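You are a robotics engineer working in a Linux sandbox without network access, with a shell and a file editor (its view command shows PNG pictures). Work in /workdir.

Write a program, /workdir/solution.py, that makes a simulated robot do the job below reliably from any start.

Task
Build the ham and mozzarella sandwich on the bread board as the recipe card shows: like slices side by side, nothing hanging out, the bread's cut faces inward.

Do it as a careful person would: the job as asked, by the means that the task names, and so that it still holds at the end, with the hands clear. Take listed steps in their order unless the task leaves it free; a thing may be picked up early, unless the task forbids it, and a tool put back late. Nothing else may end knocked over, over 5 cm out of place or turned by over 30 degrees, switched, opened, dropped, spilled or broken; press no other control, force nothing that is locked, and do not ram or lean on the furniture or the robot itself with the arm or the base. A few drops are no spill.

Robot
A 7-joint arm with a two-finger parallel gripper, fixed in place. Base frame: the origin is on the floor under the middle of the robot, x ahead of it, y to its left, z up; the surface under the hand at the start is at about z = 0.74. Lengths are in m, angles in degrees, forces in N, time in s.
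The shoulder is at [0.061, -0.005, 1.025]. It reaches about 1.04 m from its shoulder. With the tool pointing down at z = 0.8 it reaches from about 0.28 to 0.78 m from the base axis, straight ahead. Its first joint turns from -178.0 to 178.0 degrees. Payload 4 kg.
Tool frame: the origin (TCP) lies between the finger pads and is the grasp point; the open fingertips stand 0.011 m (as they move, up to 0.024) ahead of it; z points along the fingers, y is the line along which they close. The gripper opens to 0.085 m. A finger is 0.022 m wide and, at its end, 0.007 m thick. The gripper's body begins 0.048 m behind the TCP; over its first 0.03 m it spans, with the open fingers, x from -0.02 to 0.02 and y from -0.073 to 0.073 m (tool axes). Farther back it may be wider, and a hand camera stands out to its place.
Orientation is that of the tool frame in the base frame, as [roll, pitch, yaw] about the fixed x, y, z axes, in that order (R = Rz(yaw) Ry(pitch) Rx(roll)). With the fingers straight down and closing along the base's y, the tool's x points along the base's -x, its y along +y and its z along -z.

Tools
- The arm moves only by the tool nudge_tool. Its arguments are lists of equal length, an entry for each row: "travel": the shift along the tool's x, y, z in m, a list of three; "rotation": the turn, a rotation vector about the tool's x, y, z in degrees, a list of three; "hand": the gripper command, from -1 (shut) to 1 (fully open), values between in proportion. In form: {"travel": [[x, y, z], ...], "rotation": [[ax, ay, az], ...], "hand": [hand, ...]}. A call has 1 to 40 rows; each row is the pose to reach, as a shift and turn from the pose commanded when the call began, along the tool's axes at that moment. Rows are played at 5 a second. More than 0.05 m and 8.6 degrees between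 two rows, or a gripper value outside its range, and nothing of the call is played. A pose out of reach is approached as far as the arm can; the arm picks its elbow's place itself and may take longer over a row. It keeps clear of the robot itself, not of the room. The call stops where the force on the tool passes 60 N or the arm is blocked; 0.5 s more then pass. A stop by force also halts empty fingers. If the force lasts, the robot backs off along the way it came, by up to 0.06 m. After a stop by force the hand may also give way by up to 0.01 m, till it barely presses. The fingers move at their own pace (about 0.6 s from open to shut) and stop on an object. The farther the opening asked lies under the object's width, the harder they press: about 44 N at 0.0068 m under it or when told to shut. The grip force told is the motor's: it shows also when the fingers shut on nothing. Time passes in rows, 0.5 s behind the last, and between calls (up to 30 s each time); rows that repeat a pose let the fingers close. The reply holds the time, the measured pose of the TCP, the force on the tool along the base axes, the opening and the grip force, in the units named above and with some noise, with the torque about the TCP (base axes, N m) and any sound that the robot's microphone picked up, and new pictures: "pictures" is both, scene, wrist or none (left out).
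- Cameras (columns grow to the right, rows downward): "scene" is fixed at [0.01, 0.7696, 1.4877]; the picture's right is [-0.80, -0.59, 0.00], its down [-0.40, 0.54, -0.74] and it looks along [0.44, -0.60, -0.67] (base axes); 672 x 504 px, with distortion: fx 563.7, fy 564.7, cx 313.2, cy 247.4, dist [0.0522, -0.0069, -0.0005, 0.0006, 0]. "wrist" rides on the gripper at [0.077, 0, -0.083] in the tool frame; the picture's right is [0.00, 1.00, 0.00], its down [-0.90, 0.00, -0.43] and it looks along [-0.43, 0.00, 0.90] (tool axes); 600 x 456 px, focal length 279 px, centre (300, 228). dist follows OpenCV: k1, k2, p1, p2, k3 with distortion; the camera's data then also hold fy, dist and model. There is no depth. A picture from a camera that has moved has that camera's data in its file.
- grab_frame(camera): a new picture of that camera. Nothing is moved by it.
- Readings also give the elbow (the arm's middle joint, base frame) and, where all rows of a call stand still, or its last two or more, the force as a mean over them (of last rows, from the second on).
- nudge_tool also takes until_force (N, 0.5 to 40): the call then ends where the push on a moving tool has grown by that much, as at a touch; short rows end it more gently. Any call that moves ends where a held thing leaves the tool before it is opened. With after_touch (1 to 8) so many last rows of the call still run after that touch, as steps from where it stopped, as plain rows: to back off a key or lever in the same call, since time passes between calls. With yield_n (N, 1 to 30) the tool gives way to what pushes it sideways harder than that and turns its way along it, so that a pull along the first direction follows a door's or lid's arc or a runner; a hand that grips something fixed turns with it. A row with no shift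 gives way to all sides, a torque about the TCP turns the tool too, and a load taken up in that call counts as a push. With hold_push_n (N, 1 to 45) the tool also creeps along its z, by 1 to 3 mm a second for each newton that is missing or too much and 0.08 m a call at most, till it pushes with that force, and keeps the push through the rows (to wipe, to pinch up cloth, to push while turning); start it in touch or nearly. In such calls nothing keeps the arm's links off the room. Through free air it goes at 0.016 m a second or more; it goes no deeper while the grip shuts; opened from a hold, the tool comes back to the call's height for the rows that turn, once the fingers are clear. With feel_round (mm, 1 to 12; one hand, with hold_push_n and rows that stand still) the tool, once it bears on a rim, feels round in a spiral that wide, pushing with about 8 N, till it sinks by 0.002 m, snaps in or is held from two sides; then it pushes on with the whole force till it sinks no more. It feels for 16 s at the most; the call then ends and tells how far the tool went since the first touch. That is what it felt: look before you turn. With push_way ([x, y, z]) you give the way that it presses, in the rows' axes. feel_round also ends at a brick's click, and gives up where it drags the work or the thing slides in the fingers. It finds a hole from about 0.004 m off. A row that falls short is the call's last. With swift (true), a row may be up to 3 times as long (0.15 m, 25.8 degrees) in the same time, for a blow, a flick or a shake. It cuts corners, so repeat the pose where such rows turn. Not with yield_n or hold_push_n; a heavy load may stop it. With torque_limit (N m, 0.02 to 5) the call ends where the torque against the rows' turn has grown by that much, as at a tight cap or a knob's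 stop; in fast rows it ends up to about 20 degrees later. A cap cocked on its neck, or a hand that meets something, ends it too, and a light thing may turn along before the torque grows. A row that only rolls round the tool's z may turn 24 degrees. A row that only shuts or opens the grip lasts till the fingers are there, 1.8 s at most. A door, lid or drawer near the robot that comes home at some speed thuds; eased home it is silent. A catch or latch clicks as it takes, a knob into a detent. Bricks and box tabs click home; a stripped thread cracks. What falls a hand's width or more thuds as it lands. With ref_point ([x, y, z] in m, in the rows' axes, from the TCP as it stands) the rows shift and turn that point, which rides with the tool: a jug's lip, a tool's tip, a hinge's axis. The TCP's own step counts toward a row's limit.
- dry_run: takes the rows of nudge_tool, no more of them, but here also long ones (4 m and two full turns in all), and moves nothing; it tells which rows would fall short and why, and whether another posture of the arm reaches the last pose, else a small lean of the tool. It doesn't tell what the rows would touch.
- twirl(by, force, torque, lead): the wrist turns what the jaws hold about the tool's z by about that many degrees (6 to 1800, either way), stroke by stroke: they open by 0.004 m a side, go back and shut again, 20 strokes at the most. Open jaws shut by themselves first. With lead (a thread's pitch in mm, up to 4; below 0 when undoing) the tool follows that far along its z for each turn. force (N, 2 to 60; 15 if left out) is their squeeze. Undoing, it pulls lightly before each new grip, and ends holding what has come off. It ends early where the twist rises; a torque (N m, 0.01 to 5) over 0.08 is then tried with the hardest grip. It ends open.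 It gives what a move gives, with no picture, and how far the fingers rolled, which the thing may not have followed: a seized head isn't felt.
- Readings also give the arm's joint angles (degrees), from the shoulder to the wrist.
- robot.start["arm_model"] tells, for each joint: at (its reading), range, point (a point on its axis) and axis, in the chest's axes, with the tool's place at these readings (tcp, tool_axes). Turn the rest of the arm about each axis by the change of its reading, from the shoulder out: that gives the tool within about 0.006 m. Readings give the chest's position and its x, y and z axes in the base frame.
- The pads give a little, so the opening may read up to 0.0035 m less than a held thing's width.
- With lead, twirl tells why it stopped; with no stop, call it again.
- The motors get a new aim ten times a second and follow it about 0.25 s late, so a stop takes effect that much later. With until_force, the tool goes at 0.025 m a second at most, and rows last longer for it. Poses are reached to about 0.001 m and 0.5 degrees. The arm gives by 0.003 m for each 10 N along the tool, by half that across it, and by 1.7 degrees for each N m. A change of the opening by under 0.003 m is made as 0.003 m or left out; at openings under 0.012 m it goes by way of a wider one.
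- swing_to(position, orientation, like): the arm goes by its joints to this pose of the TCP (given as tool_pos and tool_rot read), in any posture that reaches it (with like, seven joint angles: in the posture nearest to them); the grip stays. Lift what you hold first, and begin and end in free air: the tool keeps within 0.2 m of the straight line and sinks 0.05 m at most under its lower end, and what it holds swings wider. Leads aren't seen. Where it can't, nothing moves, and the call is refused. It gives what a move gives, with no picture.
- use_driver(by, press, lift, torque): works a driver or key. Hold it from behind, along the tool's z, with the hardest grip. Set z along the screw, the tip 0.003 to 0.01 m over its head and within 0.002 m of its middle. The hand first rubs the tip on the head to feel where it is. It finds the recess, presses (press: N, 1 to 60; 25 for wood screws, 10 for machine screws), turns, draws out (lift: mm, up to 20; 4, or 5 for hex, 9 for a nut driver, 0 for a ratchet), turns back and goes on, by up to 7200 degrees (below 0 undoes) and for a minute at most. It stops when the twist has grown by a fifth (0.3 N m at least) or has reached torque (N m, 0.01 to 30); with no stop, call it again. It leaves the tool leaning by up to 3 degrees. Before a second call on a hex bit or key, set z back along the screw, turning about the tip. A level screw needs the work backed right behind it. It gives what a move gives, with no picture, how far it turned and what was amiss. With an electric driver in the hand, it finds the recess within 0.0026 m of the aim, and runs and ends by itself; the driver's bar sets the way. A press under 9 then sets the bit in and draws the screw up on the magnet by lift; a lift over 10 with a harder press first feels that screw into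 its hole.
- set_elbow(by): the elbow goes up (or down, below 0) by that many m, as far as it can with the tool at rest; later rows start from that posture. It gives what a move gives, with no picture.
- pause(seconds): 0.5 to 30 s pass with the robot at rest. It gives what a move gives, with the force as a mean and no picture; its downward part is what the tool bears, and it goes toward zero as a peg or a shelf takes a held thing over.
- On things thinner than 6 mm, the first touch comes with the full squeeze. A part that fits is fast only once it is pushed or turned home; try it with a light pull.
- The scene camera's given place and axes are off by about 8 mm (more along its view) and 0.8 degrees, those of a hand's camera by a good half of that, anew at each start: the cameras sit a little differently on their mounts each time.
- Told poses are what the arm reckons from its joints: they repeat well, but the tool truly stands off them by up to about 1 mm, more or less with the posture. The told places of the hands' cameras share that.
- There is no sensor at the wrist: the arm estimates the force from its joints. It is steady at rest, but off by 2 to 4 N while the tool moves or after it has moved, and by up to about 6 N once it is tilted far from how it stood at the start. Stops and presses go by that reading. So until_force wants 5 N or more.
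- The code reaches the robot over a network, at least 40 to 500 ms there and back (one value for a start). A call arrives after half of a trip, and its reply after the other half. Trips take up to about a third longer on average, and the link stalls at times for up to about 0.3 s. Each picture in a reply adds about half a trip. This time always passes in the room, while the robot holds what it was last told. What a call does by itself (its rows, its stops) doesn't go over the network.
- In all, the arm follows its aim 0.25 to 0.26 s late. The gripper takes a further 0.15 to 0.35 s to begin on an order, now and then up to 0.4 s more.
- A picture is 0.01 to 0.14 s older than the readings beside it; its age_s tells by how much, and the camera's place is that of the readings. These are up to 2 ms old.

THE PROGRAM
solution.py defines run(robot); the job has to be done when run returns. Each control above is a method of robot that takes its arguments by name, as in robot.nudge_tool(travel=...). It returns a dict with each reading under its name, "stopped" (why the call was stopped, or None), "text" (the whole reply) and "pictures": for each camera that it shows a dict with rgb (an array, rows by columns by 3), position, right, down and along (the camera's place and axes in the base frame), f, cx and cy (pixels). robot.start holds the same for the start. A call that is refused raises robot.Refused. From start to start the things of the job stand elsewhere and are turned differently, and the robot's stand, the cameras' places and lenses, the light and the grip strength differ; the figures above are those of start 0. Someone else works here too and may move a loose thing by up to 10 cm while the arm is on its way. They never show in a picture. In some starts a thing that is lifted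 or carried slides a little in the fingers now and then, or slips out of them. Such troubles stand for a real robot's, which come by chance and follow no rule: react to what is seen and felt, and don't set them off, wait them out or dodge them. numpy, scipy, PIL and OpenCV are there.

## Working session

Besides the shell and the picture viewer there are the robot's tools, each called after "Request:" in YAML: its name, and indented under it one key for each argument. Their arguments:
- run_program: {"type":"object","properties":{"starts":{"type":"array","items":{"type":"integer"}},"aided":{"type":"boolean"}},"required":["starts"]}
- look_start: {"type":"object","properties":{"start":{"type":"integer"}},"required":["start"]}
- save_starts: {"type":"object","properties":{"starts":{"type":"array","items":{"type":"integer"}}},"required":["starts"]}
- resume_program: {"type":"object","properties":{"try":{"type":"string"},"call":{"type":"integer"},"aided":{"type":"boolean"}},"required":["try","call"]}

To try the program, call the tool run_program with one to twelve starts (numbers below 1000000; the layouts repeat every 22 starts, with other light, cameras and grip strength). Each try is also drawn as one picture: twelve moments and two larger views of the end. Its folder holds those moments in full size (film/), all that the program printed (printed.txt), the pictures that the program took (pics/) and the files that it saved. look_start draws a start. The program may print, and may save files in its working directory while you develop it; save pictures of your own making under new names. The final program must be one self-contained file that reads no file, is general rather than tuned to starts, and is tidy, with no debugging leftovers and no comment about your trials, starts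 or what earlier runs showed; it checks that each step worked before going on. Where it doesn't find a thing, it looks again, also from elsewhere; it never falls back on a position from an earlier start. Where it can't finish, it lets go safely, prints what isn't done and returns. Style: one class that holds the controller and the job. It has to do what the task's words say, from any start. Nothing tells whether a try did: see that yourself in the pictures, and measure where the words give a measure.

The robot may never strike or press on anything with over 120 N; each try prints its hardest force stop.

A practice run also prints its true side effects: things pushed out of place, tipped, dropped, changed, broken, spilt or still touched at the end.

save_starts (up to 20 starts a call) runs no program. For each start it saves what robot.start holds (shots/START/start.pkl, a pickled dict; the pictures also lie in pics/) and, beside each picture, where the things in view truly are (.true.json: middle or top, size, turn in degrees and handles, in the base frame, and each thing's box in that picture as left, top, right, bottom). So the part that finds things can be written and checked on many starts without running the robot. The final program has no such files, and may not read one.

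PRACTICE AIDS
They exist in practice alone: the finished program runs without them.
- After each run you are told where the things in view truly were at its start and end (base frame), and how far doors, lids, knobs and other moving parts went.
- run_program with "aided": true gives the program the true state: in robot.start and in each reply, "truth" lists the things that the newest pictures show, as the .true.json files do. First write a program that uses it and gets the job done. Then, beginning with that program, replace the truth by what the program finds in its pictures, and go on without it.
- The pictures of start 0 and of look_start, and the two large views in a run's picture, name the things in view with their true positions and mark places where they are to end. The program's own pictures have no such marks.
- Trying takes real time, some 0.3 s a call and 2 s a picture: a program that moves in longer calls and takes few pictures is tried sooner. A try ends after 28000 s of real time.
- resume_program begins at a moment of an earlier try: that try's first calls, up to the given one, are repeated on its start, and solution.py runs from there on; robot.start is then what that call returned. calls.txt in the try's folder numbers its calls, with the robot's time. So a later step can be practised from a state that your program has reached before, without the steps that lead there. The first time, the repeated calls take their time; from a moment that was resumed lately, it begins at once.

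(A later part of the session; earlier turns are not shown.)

View /workdir/my/a.png

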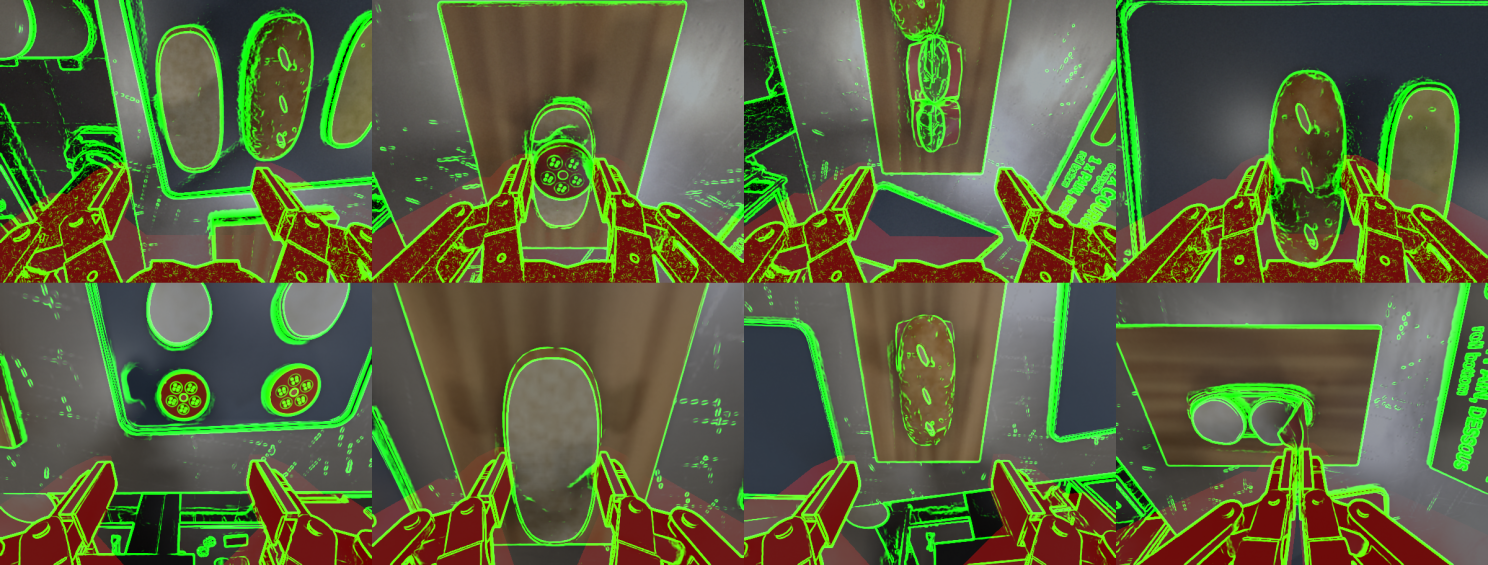

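```bash
cd /workdir && ls && cat src/see.py
```

```text
crop.py
cs.py
cs2.py
dv.py
exp
mont.py
my
pics
runs
shots
show.sh
solution.py
src
start0
t1.py
t2.py
t3.py
xs.py
import math
from collections import namedtuple

import cv2
import numpy as np
from scipy.optimize import least_squares
from scipy.spatial.transform import Rotation

Look = namedtuple('Look', 'length width power slices hue saturation value contrast rough')
Picture = namedtuple('Picture', 'rgb hsv free position axes focal centre')
Sighting = namedtuple('Sighting', 'xy yaw base scale fit seen')

LOOKS = {
 'bread board': Look(0.280, 0.180, 24, ((0, 1), (0.016, 1)), (22, 42), (0.25, 0.62), 0.3, (1, 0, -1), 0.003),
 'roll bottom': Look(0.138, 0.055, 3.0, ((0.018, 1),), (35, 62), (0.09, 0.32), 0.35, (-0.4, 0, 1), 0.0015),
 'courgette slice': Look(0.125, 0.0435, 3.0, ((0.007, 1),), (45, 68), (0.26, 0.65), 0.3, (0.6, 0.4, 0), 0.0015),
 'tomato slice': Look(0.050, 0.050, 2, ((0, 1), (0.008, 1)), (-35, 23), (0.15, 1), 0.25, (1, -1, 0), 0.0015),
 'mozzarella slice': Look(0.051, 0.051, 2, ((0.001, 1), (0.008, 1)), (-60, 300), (0, 0.12), 0.55, (0.2, 0.2, 0.5), 0.003),
 'ham slice': Look(0.071, 0.060, 6, ((0.0015, 1),), (-25, 14), (0.15, 0.66), 0.3, (0.7, -1.2, 0.5), 0.003),
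 'rocket leaf': Look(0.067, 0.036, 2.1, ((0.0015, 1),), (76, 140), (0.15, 0.8), 0.2, (-0.6, 1.1, -0.5), 0.003),
 'roll top': Look(0.144, 0.060, 3.0, ((0.002, 1), (0.008, 0.95), (0.014, 0.83), (0.02, 0.6)), (20, 43), (0.3, 0.85), 0.2, (1, 0, -1), 0.002),
}

class Eye:
    def __init__(self):
        self.white = None
        self.mount = np.zeros(6)

    @staticmethod
    def heading(yaw):
        return np.array([math.cos(math.radians(yaw)), math.sin(math.radians(yaw))])

    @staticmethod
    def tip(opening):
        return math.sqrt(0.0575 ** 2 - (opening / 2 - 0.0057) ** 2) - 0.0335

    @classmethod
    def lay(cls, points, xy, yaw):
        c, s = cls.heading(yaw)
        return points @ np.array([[c, s], [-s, c]]) + xy

    def develop(self, frame, tcp, rotation, opening):
        rgb = frame['rgb'].astype(np.float32) / 255
        if self.white is None:
            low, high = rgb.min(2), rgb.max(2)
            steel = rgb[(low > 0.35) & (high < 0.96) & (high < 1.3 * low)]
            self.white = np.median(steel / steel[:, 1:2], 0)
        rgb = rgb / self.white
        hsv = cv2.cvtColor(cv2.GaussianBlur(rgb, (0, 0), 1.0), cv2.COLOR_RGB2HSV)
        hsv[..., 0] = (hsv[..., 0] + 60) % 360 - 60
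        picture = Picture(cv2.GaussianBlur(rgb, (0, 0), 0.6), hsv, np.ones(rgb.shape[:2], np.float32),
                          np.array(frame['position']), np.array([frame['right'], frame['down'], frame['along']]),
                          frame['f'], np.array([frame['cx'], frame['cy']]))
        pad, tip = opening / 2, self.tip(opening)
        parts = [[(0.012, side * (pad - 0.0005), tip + 0.001), (0.012, side * (pad + 0.009), tip + 0.001),
                  (0.014, side * (pad + 0.016), tip - 0.012), (0.014, side * (pad - 0.0005), tip - 0.04),
                  (0.016, side * (pad + 0.02), tip - 0.04)] for side in (-1, 1)]
        parts += [[(0.02, side * (pad + 0.022), tip - 0.036), (0.02, side * pad, tip - 0.038),
                   (0.02, side * 0.075, -0.055), (0.02, side * 0.005, -0.055)] for side in (-1, 1)]
        parts += [[(0.04, side * 0.04, -0.06) for side in (-1, 1)]]
        for part in parts:
            corners = np.vstack([part, np.array(part) * [-1, 1, 1]])
            pixels = self.project(picture, tcp + rotation.apply(corners))
            cv2.fillConvexPoly(picture.free, cv2.convexHull(np.int32(pixels)), 0)
        return picture

    def camera(self, picture, mount=None):
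        mount = self.mount if mount is None else mount
        return picture.position + mount[:3] @ picture.axes, Rotation.from_rotvec(mount[3:]).as_matrix() @ picture.axes

    def project(self, picture, points, mount=None):
        position, axes = self.camera(picture, mount)
        local = (points - position) @ axes.T
        return local[..., :2] / np.maximum(local[..., 2:], 1e-3) * picture.focal + picture.centre

    def sample(self, picture, layer, points):
        return cv2.remap(layer, np.float32(np.clip(self.project(picture, points), -9, 9999)), None, cv2.INTER_LINEAR)

    @staticmethod
    def outline(look, count=72):
        angle = np.linspace(0, 2 * math.pi, 721)
        rays = np.c_[np.cos(angle), np.sin(angle)]
        half = np.array([look.length, look.width]) / 2
        dense = rays / (np.abs(rays / half) ** look.power).sum(1, keepdims=True) ** (1 / look.power)
        arc = np.r_[0, np.cumsum(np.linalg.norm(np.diff(dense, axis=0), axis=1))]
        points = dense[np.searchsorted(arc, np.linspace(0, arc[-1], count, endpoint=False))]
        normals = np.sign(points) * np.abs(points / half) ** (look.power - 1) / half
        return points, normals / np.linalg.norm(normals, axis=1, keepdims=True)

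    @staticmethod
    def coloured(picture, look):
        low, high = (look.hue[0], look.saturation[0], look.value), (look.hue[1], look.saturation[1], 9)
        return np.float32(cv2.inRange(picture.hsv, low, high) > 0) * picture.free

    def trace(self, picture, look, xy, yaw, base, span=0.006, dev=False):
        eye = self.camera(picture)[0]
        shape, outward = self.outline(look)
        heights, sizes = np.array(look.slices).T
        scale, xy = 1.0, np.array(xy, float)
        for reach in (span, span, 0.6 * span, look.rough + 0.001):
            normals = self.lay(outward, 0, yaw)
            rings = np.array([self.lay(shape * size * scale, xy, yaw) for size in sizes])
            spread = ((rings - eye[:2]) * normals).sum(2) / (eye[2] - base - heights)[:, None]
            rim = spread.argmax(0)
            points = rings[rim, np.arange(len(shape))]
            steps = np.linspace(-1, 1, 41) * (reach + 0.001)
            probes = np.dstack([points[:, None] + normals[:, None] * steps[:, None],
                                np.repeat(base + heights[rim, None], len(steps), 1)])
            shift = np.dstack([normals[:, None] * 0.0007, np.zeros((len(shape), 1))])
            inner, outer = (self.sample(picture, picture.rgb, probes + side * shift) for side in (-1, 1))
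            free = np.minimum(*(self.sample(picture, picture.free, probes + side * shift) for side in (-1, 1))) > 0.99
            change = (inner - outer) / (inner.max(2, keepdims=True) + 0.15)
            edge = free * (np.maximum(change @ look.contrast, 0) + 0.15 * np.linalg.norm(change, axis=2))
            best = (edge * (1 - 0.6 * (steps / steps[-1]) ** 2)).argmax(1)
            strength = edge[np.arange(len(shape)), best]
            near = edge * (np.abs(steps - steps[best, None]) < 0.0013)
            near = np.maximum(near - 0.6 * strength[:, None], 0) + 1e-9 * (steps == steps[best, None])
            offset = (near * steps).sum(1) / near.sum(1)
            seen = free[:, 14:27].all(1)
            clear = seen * np.clip(strength / 0.08, 0, 1)
            arm = points - xy
            lever = np.c_[normals, arm[:, 0] * normals[:, 1] - arm[:, 1] * normals[:, 0], (arm * normals).sum(1)]
            stay = np.diag([1e-3, 1e-3, 1e-4 if look.length > look.width else 1, 1e-4])
            step, weight = np.zeros(4), clear
            for _ in range(6):
                step = np.linalg.solve(lever.T * weight @ lever + stay, lever.T * weight @ offset)
                miss = offset - lever @ step
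                weight = clear / (1 + (miss / (0.5 * look.rough)) ** 2)
            xy, yaw, scale = xy + step[:2], yaw + math.degrees(step[2]), scale * (1 + step[3])
        fit = (clear * (np.abs(miss) < look.rough)).sum() / max(seen.sum(), 1)
        if dev: return Sighting(xy, yaw, base, scale, fit, seen.mean()), offset - lever[:, :3] @ step[:3], clear, shape*scale/(1+step[3]), outward, np.c_[points+normals*offset[:,None],base+heights[rim]]
        return Sighting(xy, yaw, base, scale, fit, seen.mean())

    def search(self, picture, look, centre, radius, base):
        cell = look.width / 22 + 0.0005
        margin = int((look.length / 2 + 0.008) / cell) + 1
        count = int(radius / cell) + margin
        x, y = np.meshgrid(*(c + np.arange(-count, count + 1) * cell for c in centre[:2]))
        grid = np.dstack([x, y, np.full_like(x, base + look.slices[len(look.slices) // 2][0])])
        colour, free = self.sample(picture, self.coloured(picture, look), grid), self.sample(picture, picture.free, grid)
        yaws = range(0, 180, 10 if look.length > look.width else 180)
        shape, outward = self.outline(look)
        scores = []
        for yaw in yaws:
            body, ring = np.zeros((2, 2 * margin + 1, 2 * margin + 1), np.float32)
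            for canvas, points in ((body, shape), (ring, shape + outward * 0.007)):
                cv2.fillConvexPoly(canvas, np.int32(np.round(self.lay(points, 0, yaw) / cell + margin)), 1)
            ring -= body
            inside, around, seen, ring_seen = (cv2.matchTemplate(layer, mask / mask.sum(), cv2.TM_CCORR)
                                               for layer in (colour, free) for mask in (body, ring))
            scores.append(inside / np.maximum(seen, 0.7) - 0.7 * around / np.maximum(ring_seen, 0.3))
        score, turn = np.max(scores, 0), np.argmax(scores, 0)
        found = []
        for _ in range(6):
            row, column = np.unravel_index(score.argmax(), score.shape)
            if score[row, column] < 0.35:
                break
            sighting = self.trace(picture, look, grid[row + margin, column + margin, :2], yaws[turn[row, column]],
                                  base, 0.003 + 1.5 * cell)
            found.append((sighting, score[row, column]))
            cv2.circle(score, (int(column), int(row)), int(0.7 * look.width / cell), 0, -1)
        return found

    def calibrate(self, pictures, marks, base):
        for _ in range(3):
            seen = []
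            for picture in pictures:
                for index, (look, xy) in enumerate(marks):
                    for s, _ in self.search(picture, look, xy, 0.02, base)[:1]:
                        if s.fit > 0.8 and s.seen > 0.95 and abs(s.scale - 1) < 0.13:
                            height = base + np.mean([z for z, _ in look.slices])
                            seen.append((picture, index, height, self.project(picture, np.r_[s.xy, height])))
            def misses(x):
                spots = x[6:].reshape(-1, 2)
                return np.concatenate([self.project(p, np.r_[spots[i], z], x[:6]) - pixel for p, i, z, pixel in seen]
                                      + [x[:6] / [0.02, 0.02, 0.02, 0.03, 0.03, 0.03]])
            start = np.r_[self.mount, np.ravel([xy for _, xy in marks])]
            result = least_squares(misses, start, loss='soft_l1', f_scale=0.4, x_scale=0.001)
            self.mount = result.x[:6]
            print(len(seen), np.round(self.mount[:3]*1000,1), np.round(np.degrees(self.mount[3:]),2), 'rms %.2f'%np.sqrt(np.mean(result.fun**2)))
```

```bash
cd /workdir && cat exp/full.py
```

```text
import json, math
import numpy as np, cv2
from scipy.spatial.transform import Rotation as Rot
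SHOULDER=np.array([0.06,0,1.025])
KINDS={ # name: length,width,height,open,grip,tips,stiff
 'roll bottom':(0.144,0.060,0.018,0.072,0.053,0.0075),
 'courgette slice':(0.130,0.048,0.007,0.062,0.046,0.001),
 'tomato slice':(0.05,0.05,0.008,0.066,0.0458,0.001),
 'mozzarella slice':(0.051,0.051,0.0085,0.066,0.047,0.001),
 'ham slice':(0.065,0.055,0.002,0.024,0.0,0),
 'rocket leaf':(0.065,0.032,0.003,0.044,0.021,0),
 'roll top':(0.144,0.060,0.025,0.072,0.052,0.0015)}
def tip(w): return 0.0105+math.sqrt(0.0575**2-(0.037-(0.0854-w)/2)**2)-0.044
def down(yaw,tilt=0,roll=0): return Rot.from_euler('ZXYX'[:3],[yaw,180,tilt],degrees=True)*Rot.from_euler('x',roll,degrees=True)
def near(a,ref,per=180): return ref+(a-ref+per/2)%per-per/2
def az(p): return math.degrees(math.atan2(p[1],p[0]-0.06))
def unit(a): return np.array([math.cos(math.radians(a)),math.sin(math.radians(a))])
def P(c,z,w,R):
    return np.array([c[0],c[1],z+0.011*abs(R.apply([1,0,0])[2])])-R.apply([0,0,tip(w)])
def span(p,R): return np.linalg.norm(p-R.apply([0,0,0.3095])-SHOULDER)
class J:
    def __init__(s,r):
        s.r=r; s.last=r.start; s.w=0.085; s.known={}; s.k=0; s.f=open('log.jsonl','w'); s.note(r.start,'start')
    def note(s,o,tag):
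        s.truth=o.get('truth') or []
        if 'wrist' in o.get('pictures',{}):
            c=o['pictures']['wrist']; cv2.imwrite(f'w{s.k:03d}.png',c['rgb'][:,:,::-1])
            s.f.write(json.dumps(dict(k=s.k,tag=tag,truth=s.truth,cam={a:(b.tolist() if hasattr(b,'tolist') else b) for a,b in c.items() if a!='rgb'},tool=[s.last['tool_pos'],s.last['tool_rot'],s.last['gripper_width'],s.last['grasp_force']],t=s.last['time_s']))+'\n'); s.f.flush(); s.k+=1
    def pic(s,tag): s.note(s.r.grab_frame(camera='wrist'),tag)
    @property
    def p(s): return np.array(s.last['tool_pos'])
    @property
    def R(s): return Rot.from_euler('xyz',s.last['tool_rot'],degrees=True)
    def show(s,tag):
        o=s.last; print(f"{tag} t={o['time_s']} p={o['tool_pos']} F={o['force']} w={o['gripper_width']} g={o['grasp_force']}")
    def play(s,rows,**kw):
        Ri=s.R.inv(); p0=s.p
        o=s.r.nudge_tool(travel=[Ri.apply(p-p0).tolist() for p,R,w in rows],rotation=[(Ri*R).as_rotvec(degrees=True).tolist() for p,R,w in rows],hand=[float(np.clip(2*w/0.085-1,-1,1)) for p,R,w in rows],**kw)
        s.last=o; s.w=rows[-1][2]
        if o['stopped']: print('   STOP',o['time_s'],o['stopped'],o['gripper_width'],o['grasp_force'])
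        for l in o['text'].split('\n'):
            if 'reach' in l or 'sound' in l or 'heard' in l: print('   TEXT',o['time_s'],l)
        return o
    def go(s,p,R=None,w=None,step=0.04,hold=0,**kw):
        p0,R0=s.p,s.R; R=R0 if R is None else R; w=s.w if w is None else w; p=np.array(p,float)
        y0=R0.as_euler('ZXY',degrees=True)[0]
        x0=R0.apply([1,0,0]); x1=R.apply([1,0,0])
        a0=near(math.degrees(math.atan2(x0[1],x0[0])),az(p0),360); a1=near(math.degrees(math.atan2(x1[1],x1[0])),az(p),360)
        L0=Rot.from_euler('z',-a0,degrees=True)*R0; L1=Rot.from_euler('z',-a1,degrees=True)*R; rv=(L0.inv()*L1).as_rotvec()
        n=max(1,math.ceil(np.linalg.norm(p-p0)/step),math.ceil(math.hypot(a1-a0,np.degrees(np.linalg.norm(rv)))/8))
        rows=[(p0+(p-p0)*k/n,Rot.from_euler('z',a0+(a1-a0)*k/n,degrees=True)*L0*Rot.from_rotvec(rv*k/n),w) for k in range(1,n+1)]+[(p,R,w)]*hold
        return s.play(rows[:40],**kw)
    def exact(s,p,R=None,**kw):
        s.go(p,R,hold=1,**kw)
        for _ in range(2):
            if np.abs(s.p-p).max()>0.0007: s.go(p,R,hold=1)
    def hand(s,w,n=3): s.play([(s.p,s.R,w)]*n)
    def find(s,name,xy=None):
        c=[t for t in s.truth if t['name']==name]
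        if not c: return None
        t=min(c,key=lambda t:np.hypot(t['centre'][0]-xy[0],t['centre'][1]-xy[1]) if xy is not None else 0)
        if 'own_corners' in t:
            q=np.array(t['own_corners']); e=max([q[1]-q[0],q[2]-q[1]],key=np.linalg.norm); yaw=math.degrees(math.atan2(e[1],e[0]))
        else: yaw=t.get('yaw',0)
        return np.array(t['centre']),yaw,t
    def stance(s,c,z,yaw,w):
        for t in range(0,58,2):
            R=down(yaw,t)
            if span(P(c,z,w,R),R)<0.722 and span(P(c,z+0.03,w,R),R)<0.727: return R
    def view(s,c,z,yaw,tag,w=0.085):
        for t in range(0,58,2):
            R=down(yaw,t); p=np.array([c[0],c[1],z])-R.apply([0.025,0,0.095])
            if span(p,R)<0.715: break
        else: return s.view(c,z,az(c),tag,w)
        s.go(p,R,w=w,hold=1); s.pic(tag)
    def floor(s,c,z,w,R,press):
        s.exact(P(c,z+0.012,w,R),R,step=0.02)
        aim=P(c,z-0.002,w,R); s.go(aim,R,step=0.006,hold=1)
        i=s.p[2]-aim[2]; zf=z-0.002+i
        print(f'   floor {zf:.4f} i={i*1000:.1f} F={s.last["force"][2]} xy={np.round((s.p-aim)[:2]*1000,1)}')
        s.go(s.p+[0,0,i-press],hold=1)
        return zf
    def run(s):
        R=down(90); s.last=s.r.swing_to(position=[0.55,0.55,1.03][:1]+[0.25,1.04],orientation=R.as_euler('xyz',degrees=True).tolist(),like=[27,25,0,85,0,70,63])
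        for p,yaw,t in [((0.55,0.25,1.04),90,0),((0.52,0.42,1.04),90,25),((0.55,-0.1,1.04),90,0)]:
            s.go(p,down(yaw,t),hold=1); s.pic('survey')
            for x in s.truth: s.known.setdefault(x['name'],{})[tuple(x['centre'])]=1
        fill=np.mean([c for n in ['tomato slice','mozzarella slice','ham slice','rocket leaf'] for c in s.known[n]],0)
        for yaw in (100,10,-80):
            R=down(yaw,0); p=np.array([fill[0],fill[1],0.93])-R.apply([0.0,0,0]); s.go(p,R,hold=1); s.pic('cal')
        todo={n:[np.array(c) for c in v] for n,v in s.known.items()}
        bd=todo['bread board'][0]; s.view(bd,0.84,90,'board'); bd,by,_=s.find('bread board'); by=near(by,az(bd)); u=unit(by)
        top=s.floor(bd,0.756,0.085,down(by),0); s.go(s.p+[0,0,0.07]); bd=bd[:2]
        for name,offs in [('roll bottom',[0]),('courgette slice',[0]),('tomato slice',[.029,-.029]),('mozzarella slice',[.029,-.029]),('ham slice',[.033,-.033]),('rocket leaf',[.033,-.033]),('roll top',[0])]:
            L,W,H,w0,w1,tips=KINDS[name]; turn=90 if name[0]=='h' else 0
            for off in offs:
                c=todo[name].pop(0); yaw=(90 if name[:2] in('ro','co') else 0)
                print('==',name,off,c)
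                for attempt in range(3):
                    s.view(c,0.75,yaw,'find '+name)
                    f=s.find(name,c)
                    if f is None: print('NOT SEEN'); return
                    if np.linalg.norm(f[0]-c)>0.004: print('   MOVED',c,f[2])
                    c,a,_=f
                    if name=='rocket leaf' and np.hypot(c[0]-0.06,c[1])>0.712:
                        yaw=near(a+90,az(c)); d=unit(yaw); g=c[:2]+d*0.023
                        for t in range(16,50,2):
                            R=down(yaw,t)
                            if span(P(g+d*0.011,0.78,0.024,R),R)<0.722: break
                        g=g+d*0.011*math.cos(math.radians(t))
                        s.go(P(g,0.775,0.024,R),R,w=0.024); s.floor(g,0.744,0.024,R,0.0002); s.pic('push0')
                        dist=np.hypot(c[0]-0.06,c[1])-0.69+0.007
                        s.go(s.p-np.r_[d*dist,0],step=0.008); s.show('   pushed'); s.pic('push1'); s.go(s.p+np.r_[d*0.004,0.03]); c=c-np.r_[d*(dist-0.007),0]; yaw=90
                        continue
                    yaw=near(a+turn,az(c)+(10 if name=='rocket leaf' else 0)) if name[0] not in 'tm' else near(s.find('blue platter',c)[1]+90,az(c)) if s.find('blue platter',c) else 0
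                    shift=0; g=c[:2]
                    if name=='ham slice':
                        sg=1 if attempt!=1 else -1
                        g=g+sg*0.025*down(yaw).apply([0,1,0])[:2]
                    R=s.stance(g,0.745,yaw,w1)
                    if name=='courgette slice':
                        for shift in (0,0.01,0.02,0.03):
                            g=c[:2]-unit(yaw)*shift; R=s.stance(g,0.745,yaw,w1)
                            if R is not None and abs(R.apply([1,0,0])[2])<0.3+shift*15: break
                    tilt=math.degrees(math.asin(R.apply([1,0,0])[2])); print('   yaw',round(yaw),'tilt',round(tilt),'shift',shift)
                    s.go(P(g,0.785 if name[:4]=='roll' else 0.77,w1,R),R,w=w0)
                    if name=='roll bottom': s.exact(P(g,0.744+tips,w1,R),R,step=0.015)
                    elif name=='ham slice': s.floor(g,0.7445,w0,R,0.0025)
                    else:
                        zf=s.floor(g,0.744,w0,R,0.0003 if name=='rocket leaf' else -(tips+(tip(w1)-tip(w0))*math.cos(math.radians(tilt))))
                    if name=='rocket leaf':
                        s.play([(s.p+[0,0,tip(w)-tip(w0)],s.R,w) for w in (0.036,0.036,0.029,0.029,w1,w1,w1)])
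                    else:
                        s.hand(w1,4)
                    s.show('   grip'); s.pic('grip '+name)
                    hang=0.056 if name=='ham slice' else 0.005
                    zc=max(top,0.765)+0.02+hang
                    s.go(P(g-unit(az(g))*0.015,zc,w1,R),R,step=0.015); s.show('   lift'); s.pic('lift '+name)
                    f=s.find(name,c)
                    if f[0][2]>0.765: break
                    print('   NOT LIFTED',f[2]); c=f[0]
                q=bd+u*off; yaw2=by
                if name=='ham slice':
                    yaw2=near(by+90,az(q)); R=down(yaw2,tilt); v=-np.sign(off)*u
                    if sg*R.apply([0,1,0])[:2]@v<0: yaw2+=180; R=down(yaw2,tilt)
                    e=0.0205; a0=e-0.042
                    print('   yaw2',near(yaw2-az(q),0,360))
                    s.exact(P(q+a0*v,top+0.061,0,R),R,step=0.03); s.pic('hover '+name); s.show('   hover')
                    s.play([(P(q+(a0+(e-a0)*k/10)*v,top+0.054-0.046*k/10,0,R),R,0) for k in range(11)]); s.pic('set '+name)
                    s.go(P(q+e*v,top+0.0045,0,R),R)
                    s.play([(P(q+(e+w/3)*v,top+0.0045,0,R),R,w) for w in (0.014,0.028) for _ in range(3)])
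                else:
                    R=down(by,tilt); g=q-u*shift
                    s.exact(P(g,top+tips+0.02,w1,R),R,step=0.03); s.pic('hover '+name); s.show('   hover'); print('   held',s.find(name,q)[2])
                    s.go(P(g,top+tips+(0.002 if name=='rocket leaf' else 0.0008),w1,R),R,step=0.005,hold=1); s.show('   set')
                    s.hand(w0)
                s.go(s.p+[0,0,0.03 if name!='roll top' else 0.04],step=0.015)
                s.view(bd,top+H,by,'placed '+name)
                f=s.find(name,q); e=f[0][:2]-q; print('   ERR along %.1f across %.1f'%(e@u*1000,e@unit(by+90)*1000),'yaw %.0f'%near(f[1]-by,0),'z',f[0][2],f[2].get('lies_open',''),f[2].get('tilt',''),'| roll',[(t['centre'],t['yaw']) for t in s.truth if t['name']=='roll bottom'])
            top+=H
        s.go(s.p+[0,0,0.1]); s.pic('end')
def run(robot):
    try: J(robot).run()
    finally: print('.'*1500)
```

```bash
cd /workdir && cat dv.py t1.py t2.py xs.py mont.py; ls exp runs; cat exp/e13.py; cat exp/e12.py | head -80
```

```text
import json,cv2,glob,numpy as np,math
def load(d):
    L=[json.loads(l) for l in open(d+'/log.jsonl')]
    for x in L: x['file']=f'{d}/w{x["k"]:03d}.png'
    return L
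def rect(x,c,z,yaw=0,half=(0.08,0.08),res=0.0004,img=None):
    cam=x['cam']; img=cv2.imread(x['file']) if img is None else img
    a=math.radians(yaw); u=np.array([math.cos(a),math.sin(a),0]); v=np.array([math.sin(a),-math.cos(a),0])
    n=(int(2*half[0]/res),int(2*half[1]/res))
    o=np.array([c[0],c[1],z])-u*half[0]-v*half[1]-np.array(cam['position'])
    K=np.array([[cam['f'],0,cam['cx']],[0,cam['f'],cam['cy']],[0,0,1]])
    H=K@np.array([cam['right'],cam['down'],cam['along']])@np.c_[u*res,v*res,o]
    return cv2.warpPerspective(img,H,n,flags=cv2.INTER_LINEAR|cv2.WARP_INVERSE_MAP)
def yaw_of(t):
    if 'own_corners' in t:
        q=np.array(t['own_corners']); e=max([q[1]-q[0],q[2]-q[1]],key=np.linalg.norm); return math.degrees(math.atan2(e[1],e[0]))
    return t.get('yaw',0)
import sys,time; sys.path.insert(0,'src')
from see import *
from dv import *
def pic(E,x):
    fr=dict(x['cam']); fr['rgb']=cv2.imread(x['file'])[:,:,::-1]
    return E.develop(fr,np.array(x['tool'][0]),Rotation.from_euler('xyz',x['tool'][1],degrees=True),x['tool'][2])
def base_of(t):
    if 'foot_top_z' in t: return t['foot_top_z'][0]
    return t['centre'][2]-(0.005 if t['name'][0]=='m' else 0.001)
if __name__=='__main__':
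  for d in ['runs/013_start11','runs/013_start16']:
    L=load(d); E=Eye()
    for x in L[1:4]:
        p=pic(E,x); t0=time.time()
        for nm,lk in LOOKS.items():
            for s,sc in E.search(p,lk,x['tool'][0],0.35,0.74 if nm=='bread board' else 0.744):
                T=[t for t in x['truth'] if t['name']==nm]; e=min([np.linalg.norm(s.xy-t['centre'][:2]) for t in T]+[9])
                print(x['k'],'%-17s'%nm,np.round(s.xy,3),'yaw %4.0f scale %.2f fit %.2f seen %.2f score %.2f'%(s.yaw,s.scale,s.fit,s.seen,sc),'OK %.1f'%(e*1000) if e<0.02 else '')
        print('t',time.time()-t0)
from t1 import *
from mont import mont
prof={}
ims=[]
for d in ['runs/013_start11','runs/013_start16']:
    L=load(d); E=Eye(); P=[pic(E,x) for x in L[1:7]]
    marks=[(LOOKS[t['name']],np.array(t['centre'][:2])+0.004) for t in L[3]['truth'] if t['name'][:4] in('toma','mozz','ham ','rock')]
    E.calibrate(P[2:],marks,0.744); np.save(d+'/mount.npy',E.mount)
    for x in L[7:]:
        tag,_,nm=x['tag'].partition(' ')
        if tag=='board': nm='bread board'
        if tag not in('find','placed','board','grip','hover'): continue
        if tag in('grip','hover') and nm[:3] in('ham','roc'): continue
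        T=[t for t in x['truth'] if t['name']==nm]; t=min(T,key=lambda t:np.linalg.norm(np.array(t['centre'])-x['tool'][0])) if tag!='placed' else max(T,key=lambda t:t['centre'][2])
        p=pic(E,x); b=base_of(t); s,off,clear,shape,outw,pts=E.trace(p,LOOKS[nm],np.array(t['centre'][:2])+[0.002,-0.002],yaw_of(t)+2,b,dev=True)
        u=E.heading(x['tool'][1][2]+0); e=(s.xy-t['centre'][:2])*1000
        prof.setdefault((nm,tag),[]).append((e@u,e@[-u[1],u[0]],(s.yaw-yaw_of(t)+90)%180-90 if nm[0] not in 'tm' else 0,s.scale,s.fit,s.seen))
        if tag in('find','board'):
            r=np.hypot(*shape.T)*0+off; a=[np.average(((shape*outw).sum(1)+r)[m],weights=clear[m]+1e-6)*2000 for m in (np.abs(outw[:,0])>0.97,np.abs(outw[:,1])>0.995,np.abs(np.abs(outw[:,0])-0.7)<0.2)]
            a[2]-=np.mean((shape*outw).sum(1)[np.abs(np.abs(outw[:,0])-0.7)<0.2])*2000/s.scale
            prof.setdefault((nm,'size'),[]).append(a)
for k,v in sorted(prof.items()): v=np.array(v); print('%-17s %-6s'%k,len(v),'mean',np.round(v.mean(0),2),'sd',np.round(v.std(0),2)[:4],'min',np.round(v.min(0),2)[4:])
import sys,json,cv2,glob
from mont import mont
d=sorted(glob.glob('runs/*_start'+sys.argv[1]))[-1]
pre=tuple(sys.argv[2].split(',')); cols=int(sys.argv[3]); x0,y0,x1,y1=map(int,sys.argv[4:8]); sc=float(sys.argv[8]) if len(sys.argv)>8 else 1
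L=[json.loads(l) for l in open(d+'/log.jsonl')]
S=[x for x in L if x['tag'].startswith(pre)]
if len(sys.argv)>9: a,b=map(int,sys.argv[9].split(':')); S=S[a:b]
mont([cv2.resize(cv2.imread(f'{d}/w{x["k"]:03d}.png')[y0:y1,x0:x1],None,fx=sc,fy=sc,interpolation=cv2.INTER_CUBIC if sc>1 else cv2.INTER_AREA) for x in S],'my/a.png',cols,1,[f'{x["k"]} {x["tag"]}' for x in S])
import sys,cv2,numpy as np
def mont(files,out,cols=3,scale=1.0,labels=None):
    ims=[cv2.imread(f) if isinstance(f,str) else f for f in files]
    h=max(i.shape[0] for i in ims); w=max(i.shape[1] for i in ims)
    rows=(len(ims)+cols-1)//cols
    M=np.zeros((rows*h,cols*w,3),np.uint8)
    for k,i in enumerate(ims):
        i=i.copy()
        if labels: cv2.putText(i,str(labels[k]),(4,18),0,0.6,(0,255,255),2)
        M[k//cols*h:k//cols*h+i.shape[0],k%cols*w:k%cols*w+i.shape[1]]=i
    if scale!=1: M=cv2.resize(M,None,fx=scale,fy=scale,interpolation=cv2.INTER_AREA if scale<1 else cv2.INTER_CUBIC)
    cv2.imwrite(out,M)
if __name__=='__main__':
    mont(sys.argv[4:],sys.argv[1],int(sys.argv[2]),float(sys.argv[3]),[f.split('/')[-1][:-4] for f in sys.argv[4:]])
exp:
base.py
e1.py
e10.py
e11.py
e12.py
e13.py
e2.py
e3.py
e4.py
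e5.py
e6.py
e7.py
e8.py
e9.py
full.py
lib.py

runs:
003_start0
004_start0
005_start0
006_start0
007_start0
008_start0
009_start0
010_start0
011_start0
012_start0
013_start11
013_start16
014_start0
014_start16
015_start16
016_start0
016_start11
016_start16
017_start16
017_start2
    def run(s):
        R=down(90); s.last=s.r.swing_to(position=[0.55,0.25,1.04],orientation=R.as_euler('xyz',degrees=True).tolist(),like=[27,25,0,85,0,70,63])
        for p,yaw,t in [((0.52,0.42,1.04),90,25),((0.55,-0.1,1.04),90,0)]:
            s.go(p,down(yaw,t),hold=1); s.pic('survey')
            for x in s.truth: s.known.setdefault(x['name'],{})[tuple(x['centre'])]=1
        todo={n:[np.array(c) for c in v] for n,v in s.known.items()}
        for name,wa,dw,lim in [('tomato slice',0.049,0.001,5.5),('tomato slice',0.049,0.001,10),('mozzarella slice',0.051,0.001,5.5),('mozzarella slice',0.051,0.001,10),('courgette slice',0.049,0.001,9),('roll top',0.056,0.002,5.5),('roll bottom',0.056,0.002,8)]:
            L,W,H,w0,w1,tips=KINDS[name]; c=todo[name].pop(0); yaw=(90 if name[:2] in('ro','co') else 0)
            s.view(c,0.76,yaw,'find '+name); c,a,_=s.find(name,c)
            yaw=near(a,az(c)) if name[0] not in 'tm' else near(s.find('blue platter',c)[1]+90,az(c)) if s.find('blue platter',c) else 0
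            g=c[:2]; R=s.stance(g,0.745,yaw,w1)
            s.go(P(g,0.785,w1,R),R,w=w0); s.exact(P(g,0.744+tips,w1,R),R,step=0.015)
            out=name+': '
            for k in range(14):
                w=wa-k*dw
                s.hand(w,5); a=(s.last['gripper_width'],s.last['grasp_force'],'S' if s.last['stopped'] else '')
                s.last=s.r.pause(seconds=0.6); b=(s.last['gripper_width'],s.last['grasp_force'])
                out+='%.0f>%.1f/%.1f%s,%.1f/%.1f '%(w*1000,a[0]*1000,a[1],a[2],b[0]*1000,b[1])
                if b[1]>lim: s.pic('x '+name)
                s.hand(w0,3)
                if b[1]>lim: break
            s.res.append(out); s.go(s.p+[0,0,0.05]); s.pic('x after'); s.res.append(str({k:v for k,v in s.find(name,c)[2].items() if k not in('name','corners','centre','foot_top_z')}))
def run(robot):
    j=J(robot); j.res=[]
    try: j.run()
    finally: print('\n'.join(j.res)); print('.'*1500)
    def run(s):
        R=down(90); s.last=s.r.swing_to(position=[0.55,0.0,1.04],orientation=R.as_euler('xyz',degrees=True).tolist(),like=[0,25,0,85,0,70,90])
        s.go((0.55,-0.1,1.04),down(90),hold=1); s.pic('survey')
        hams=[np.array(t['centre']) for t in s.truth if t['name']=='ham slice']
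        V=[(0,0.0025,[0]),(3,0.0025,[0]),(3,0.0025,[0.019,0.01,0]),(0,0.0025,[0.019,0.01,0])]
        w0=0.028
        for k,(roll,press,steps) in enumerate(V):
            i=k%2; sg=1 if (k//2)%2==0 else -1
            s.view(hams[i],0.75,0,'find'); c,a,t=s.find('ham slice',hams[i])
            yaw=near(a+90,az(c)); v=sg*down(yaw).apply([0,1,0])[:2]; g=c[:2]+0.026*v
            R0=s.stance(g,0.745,yaw,0); tilt=math.degrees(math.asin(R0.apply([1,0,0])[2]))
            ax=np.cross([0,0,1],np.r_[v,0]); R=Rot.from_rotvec(ax*math.radians(roll))*R0
            low=0.021*math.sin(math.radians(roll))
            s.go(P(g,0.775,w0,R),R,w=w0)
            s.floor(g,0.744+low,w0,R,press); s.pic('x down')
            s.play([(s.p,s.R,w) for w in steps for _ in range(3)]+[(s.p,s.R,0)]*2); s.pic('x shut')
            w=s.last['gripper_width']
            msg=f'RES {V[k]} F{s.last["force"][2]} w{w} g{s.last["grasp_force"]}'
            if w<0.002: s.hand(w0); s.go(P(g,0.8,0,R0),R0,step=0.015)
            else:
                s.go(P(g,0.82,0,R0),R0,step=0.015); s.pic('x lift'); f=s.find('ham slice',c); msg+=f' w{s.last["gripper_width"]} hang %.1f'%((0.82-min(q[2] for q in f[2]['own_corners']))*1000)
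                q=hams[i][:2]; R=R0; top=0.744; e=0.0185; a0=e-0.042
                s.exact(P(q+a0*v,top+0.061,0,R),R,step=0.03)
                s.play([(P(q+(a0+(e-a0)*j/10)*v,top+0.054-0.046*j/10,0,R),R,0) for j in range(11)])
                s.go(P(q+e*v,top+0.0045,0,R),R)
                s.play([(P(q+(e+w/3)*v,top+0.0045,0,R),R,w) for w in (0.014,0.028) for _ in range(3)])
                s.go(s.p+[0,0,0.03],step=0.015); s.pic('x placed'); f=s.find('ham slice',q)
                d=f[0][:2]-q; msg+=' err %.1f %.1f yaw %.0f open %s top %s'%(d@v*1000,np.cross(np.r_[v,0],np.r_[d,0])[2]*1000,near(f[1]-a,0),f[2].get('lies_open'),f[2].get('top_z'))
            s.res.append(msg)
def run(robot):
    j=J(robot); j.res=[]
    try: j.run()
    finally: print('.'*1200);print('\n'.join(j.res))
```

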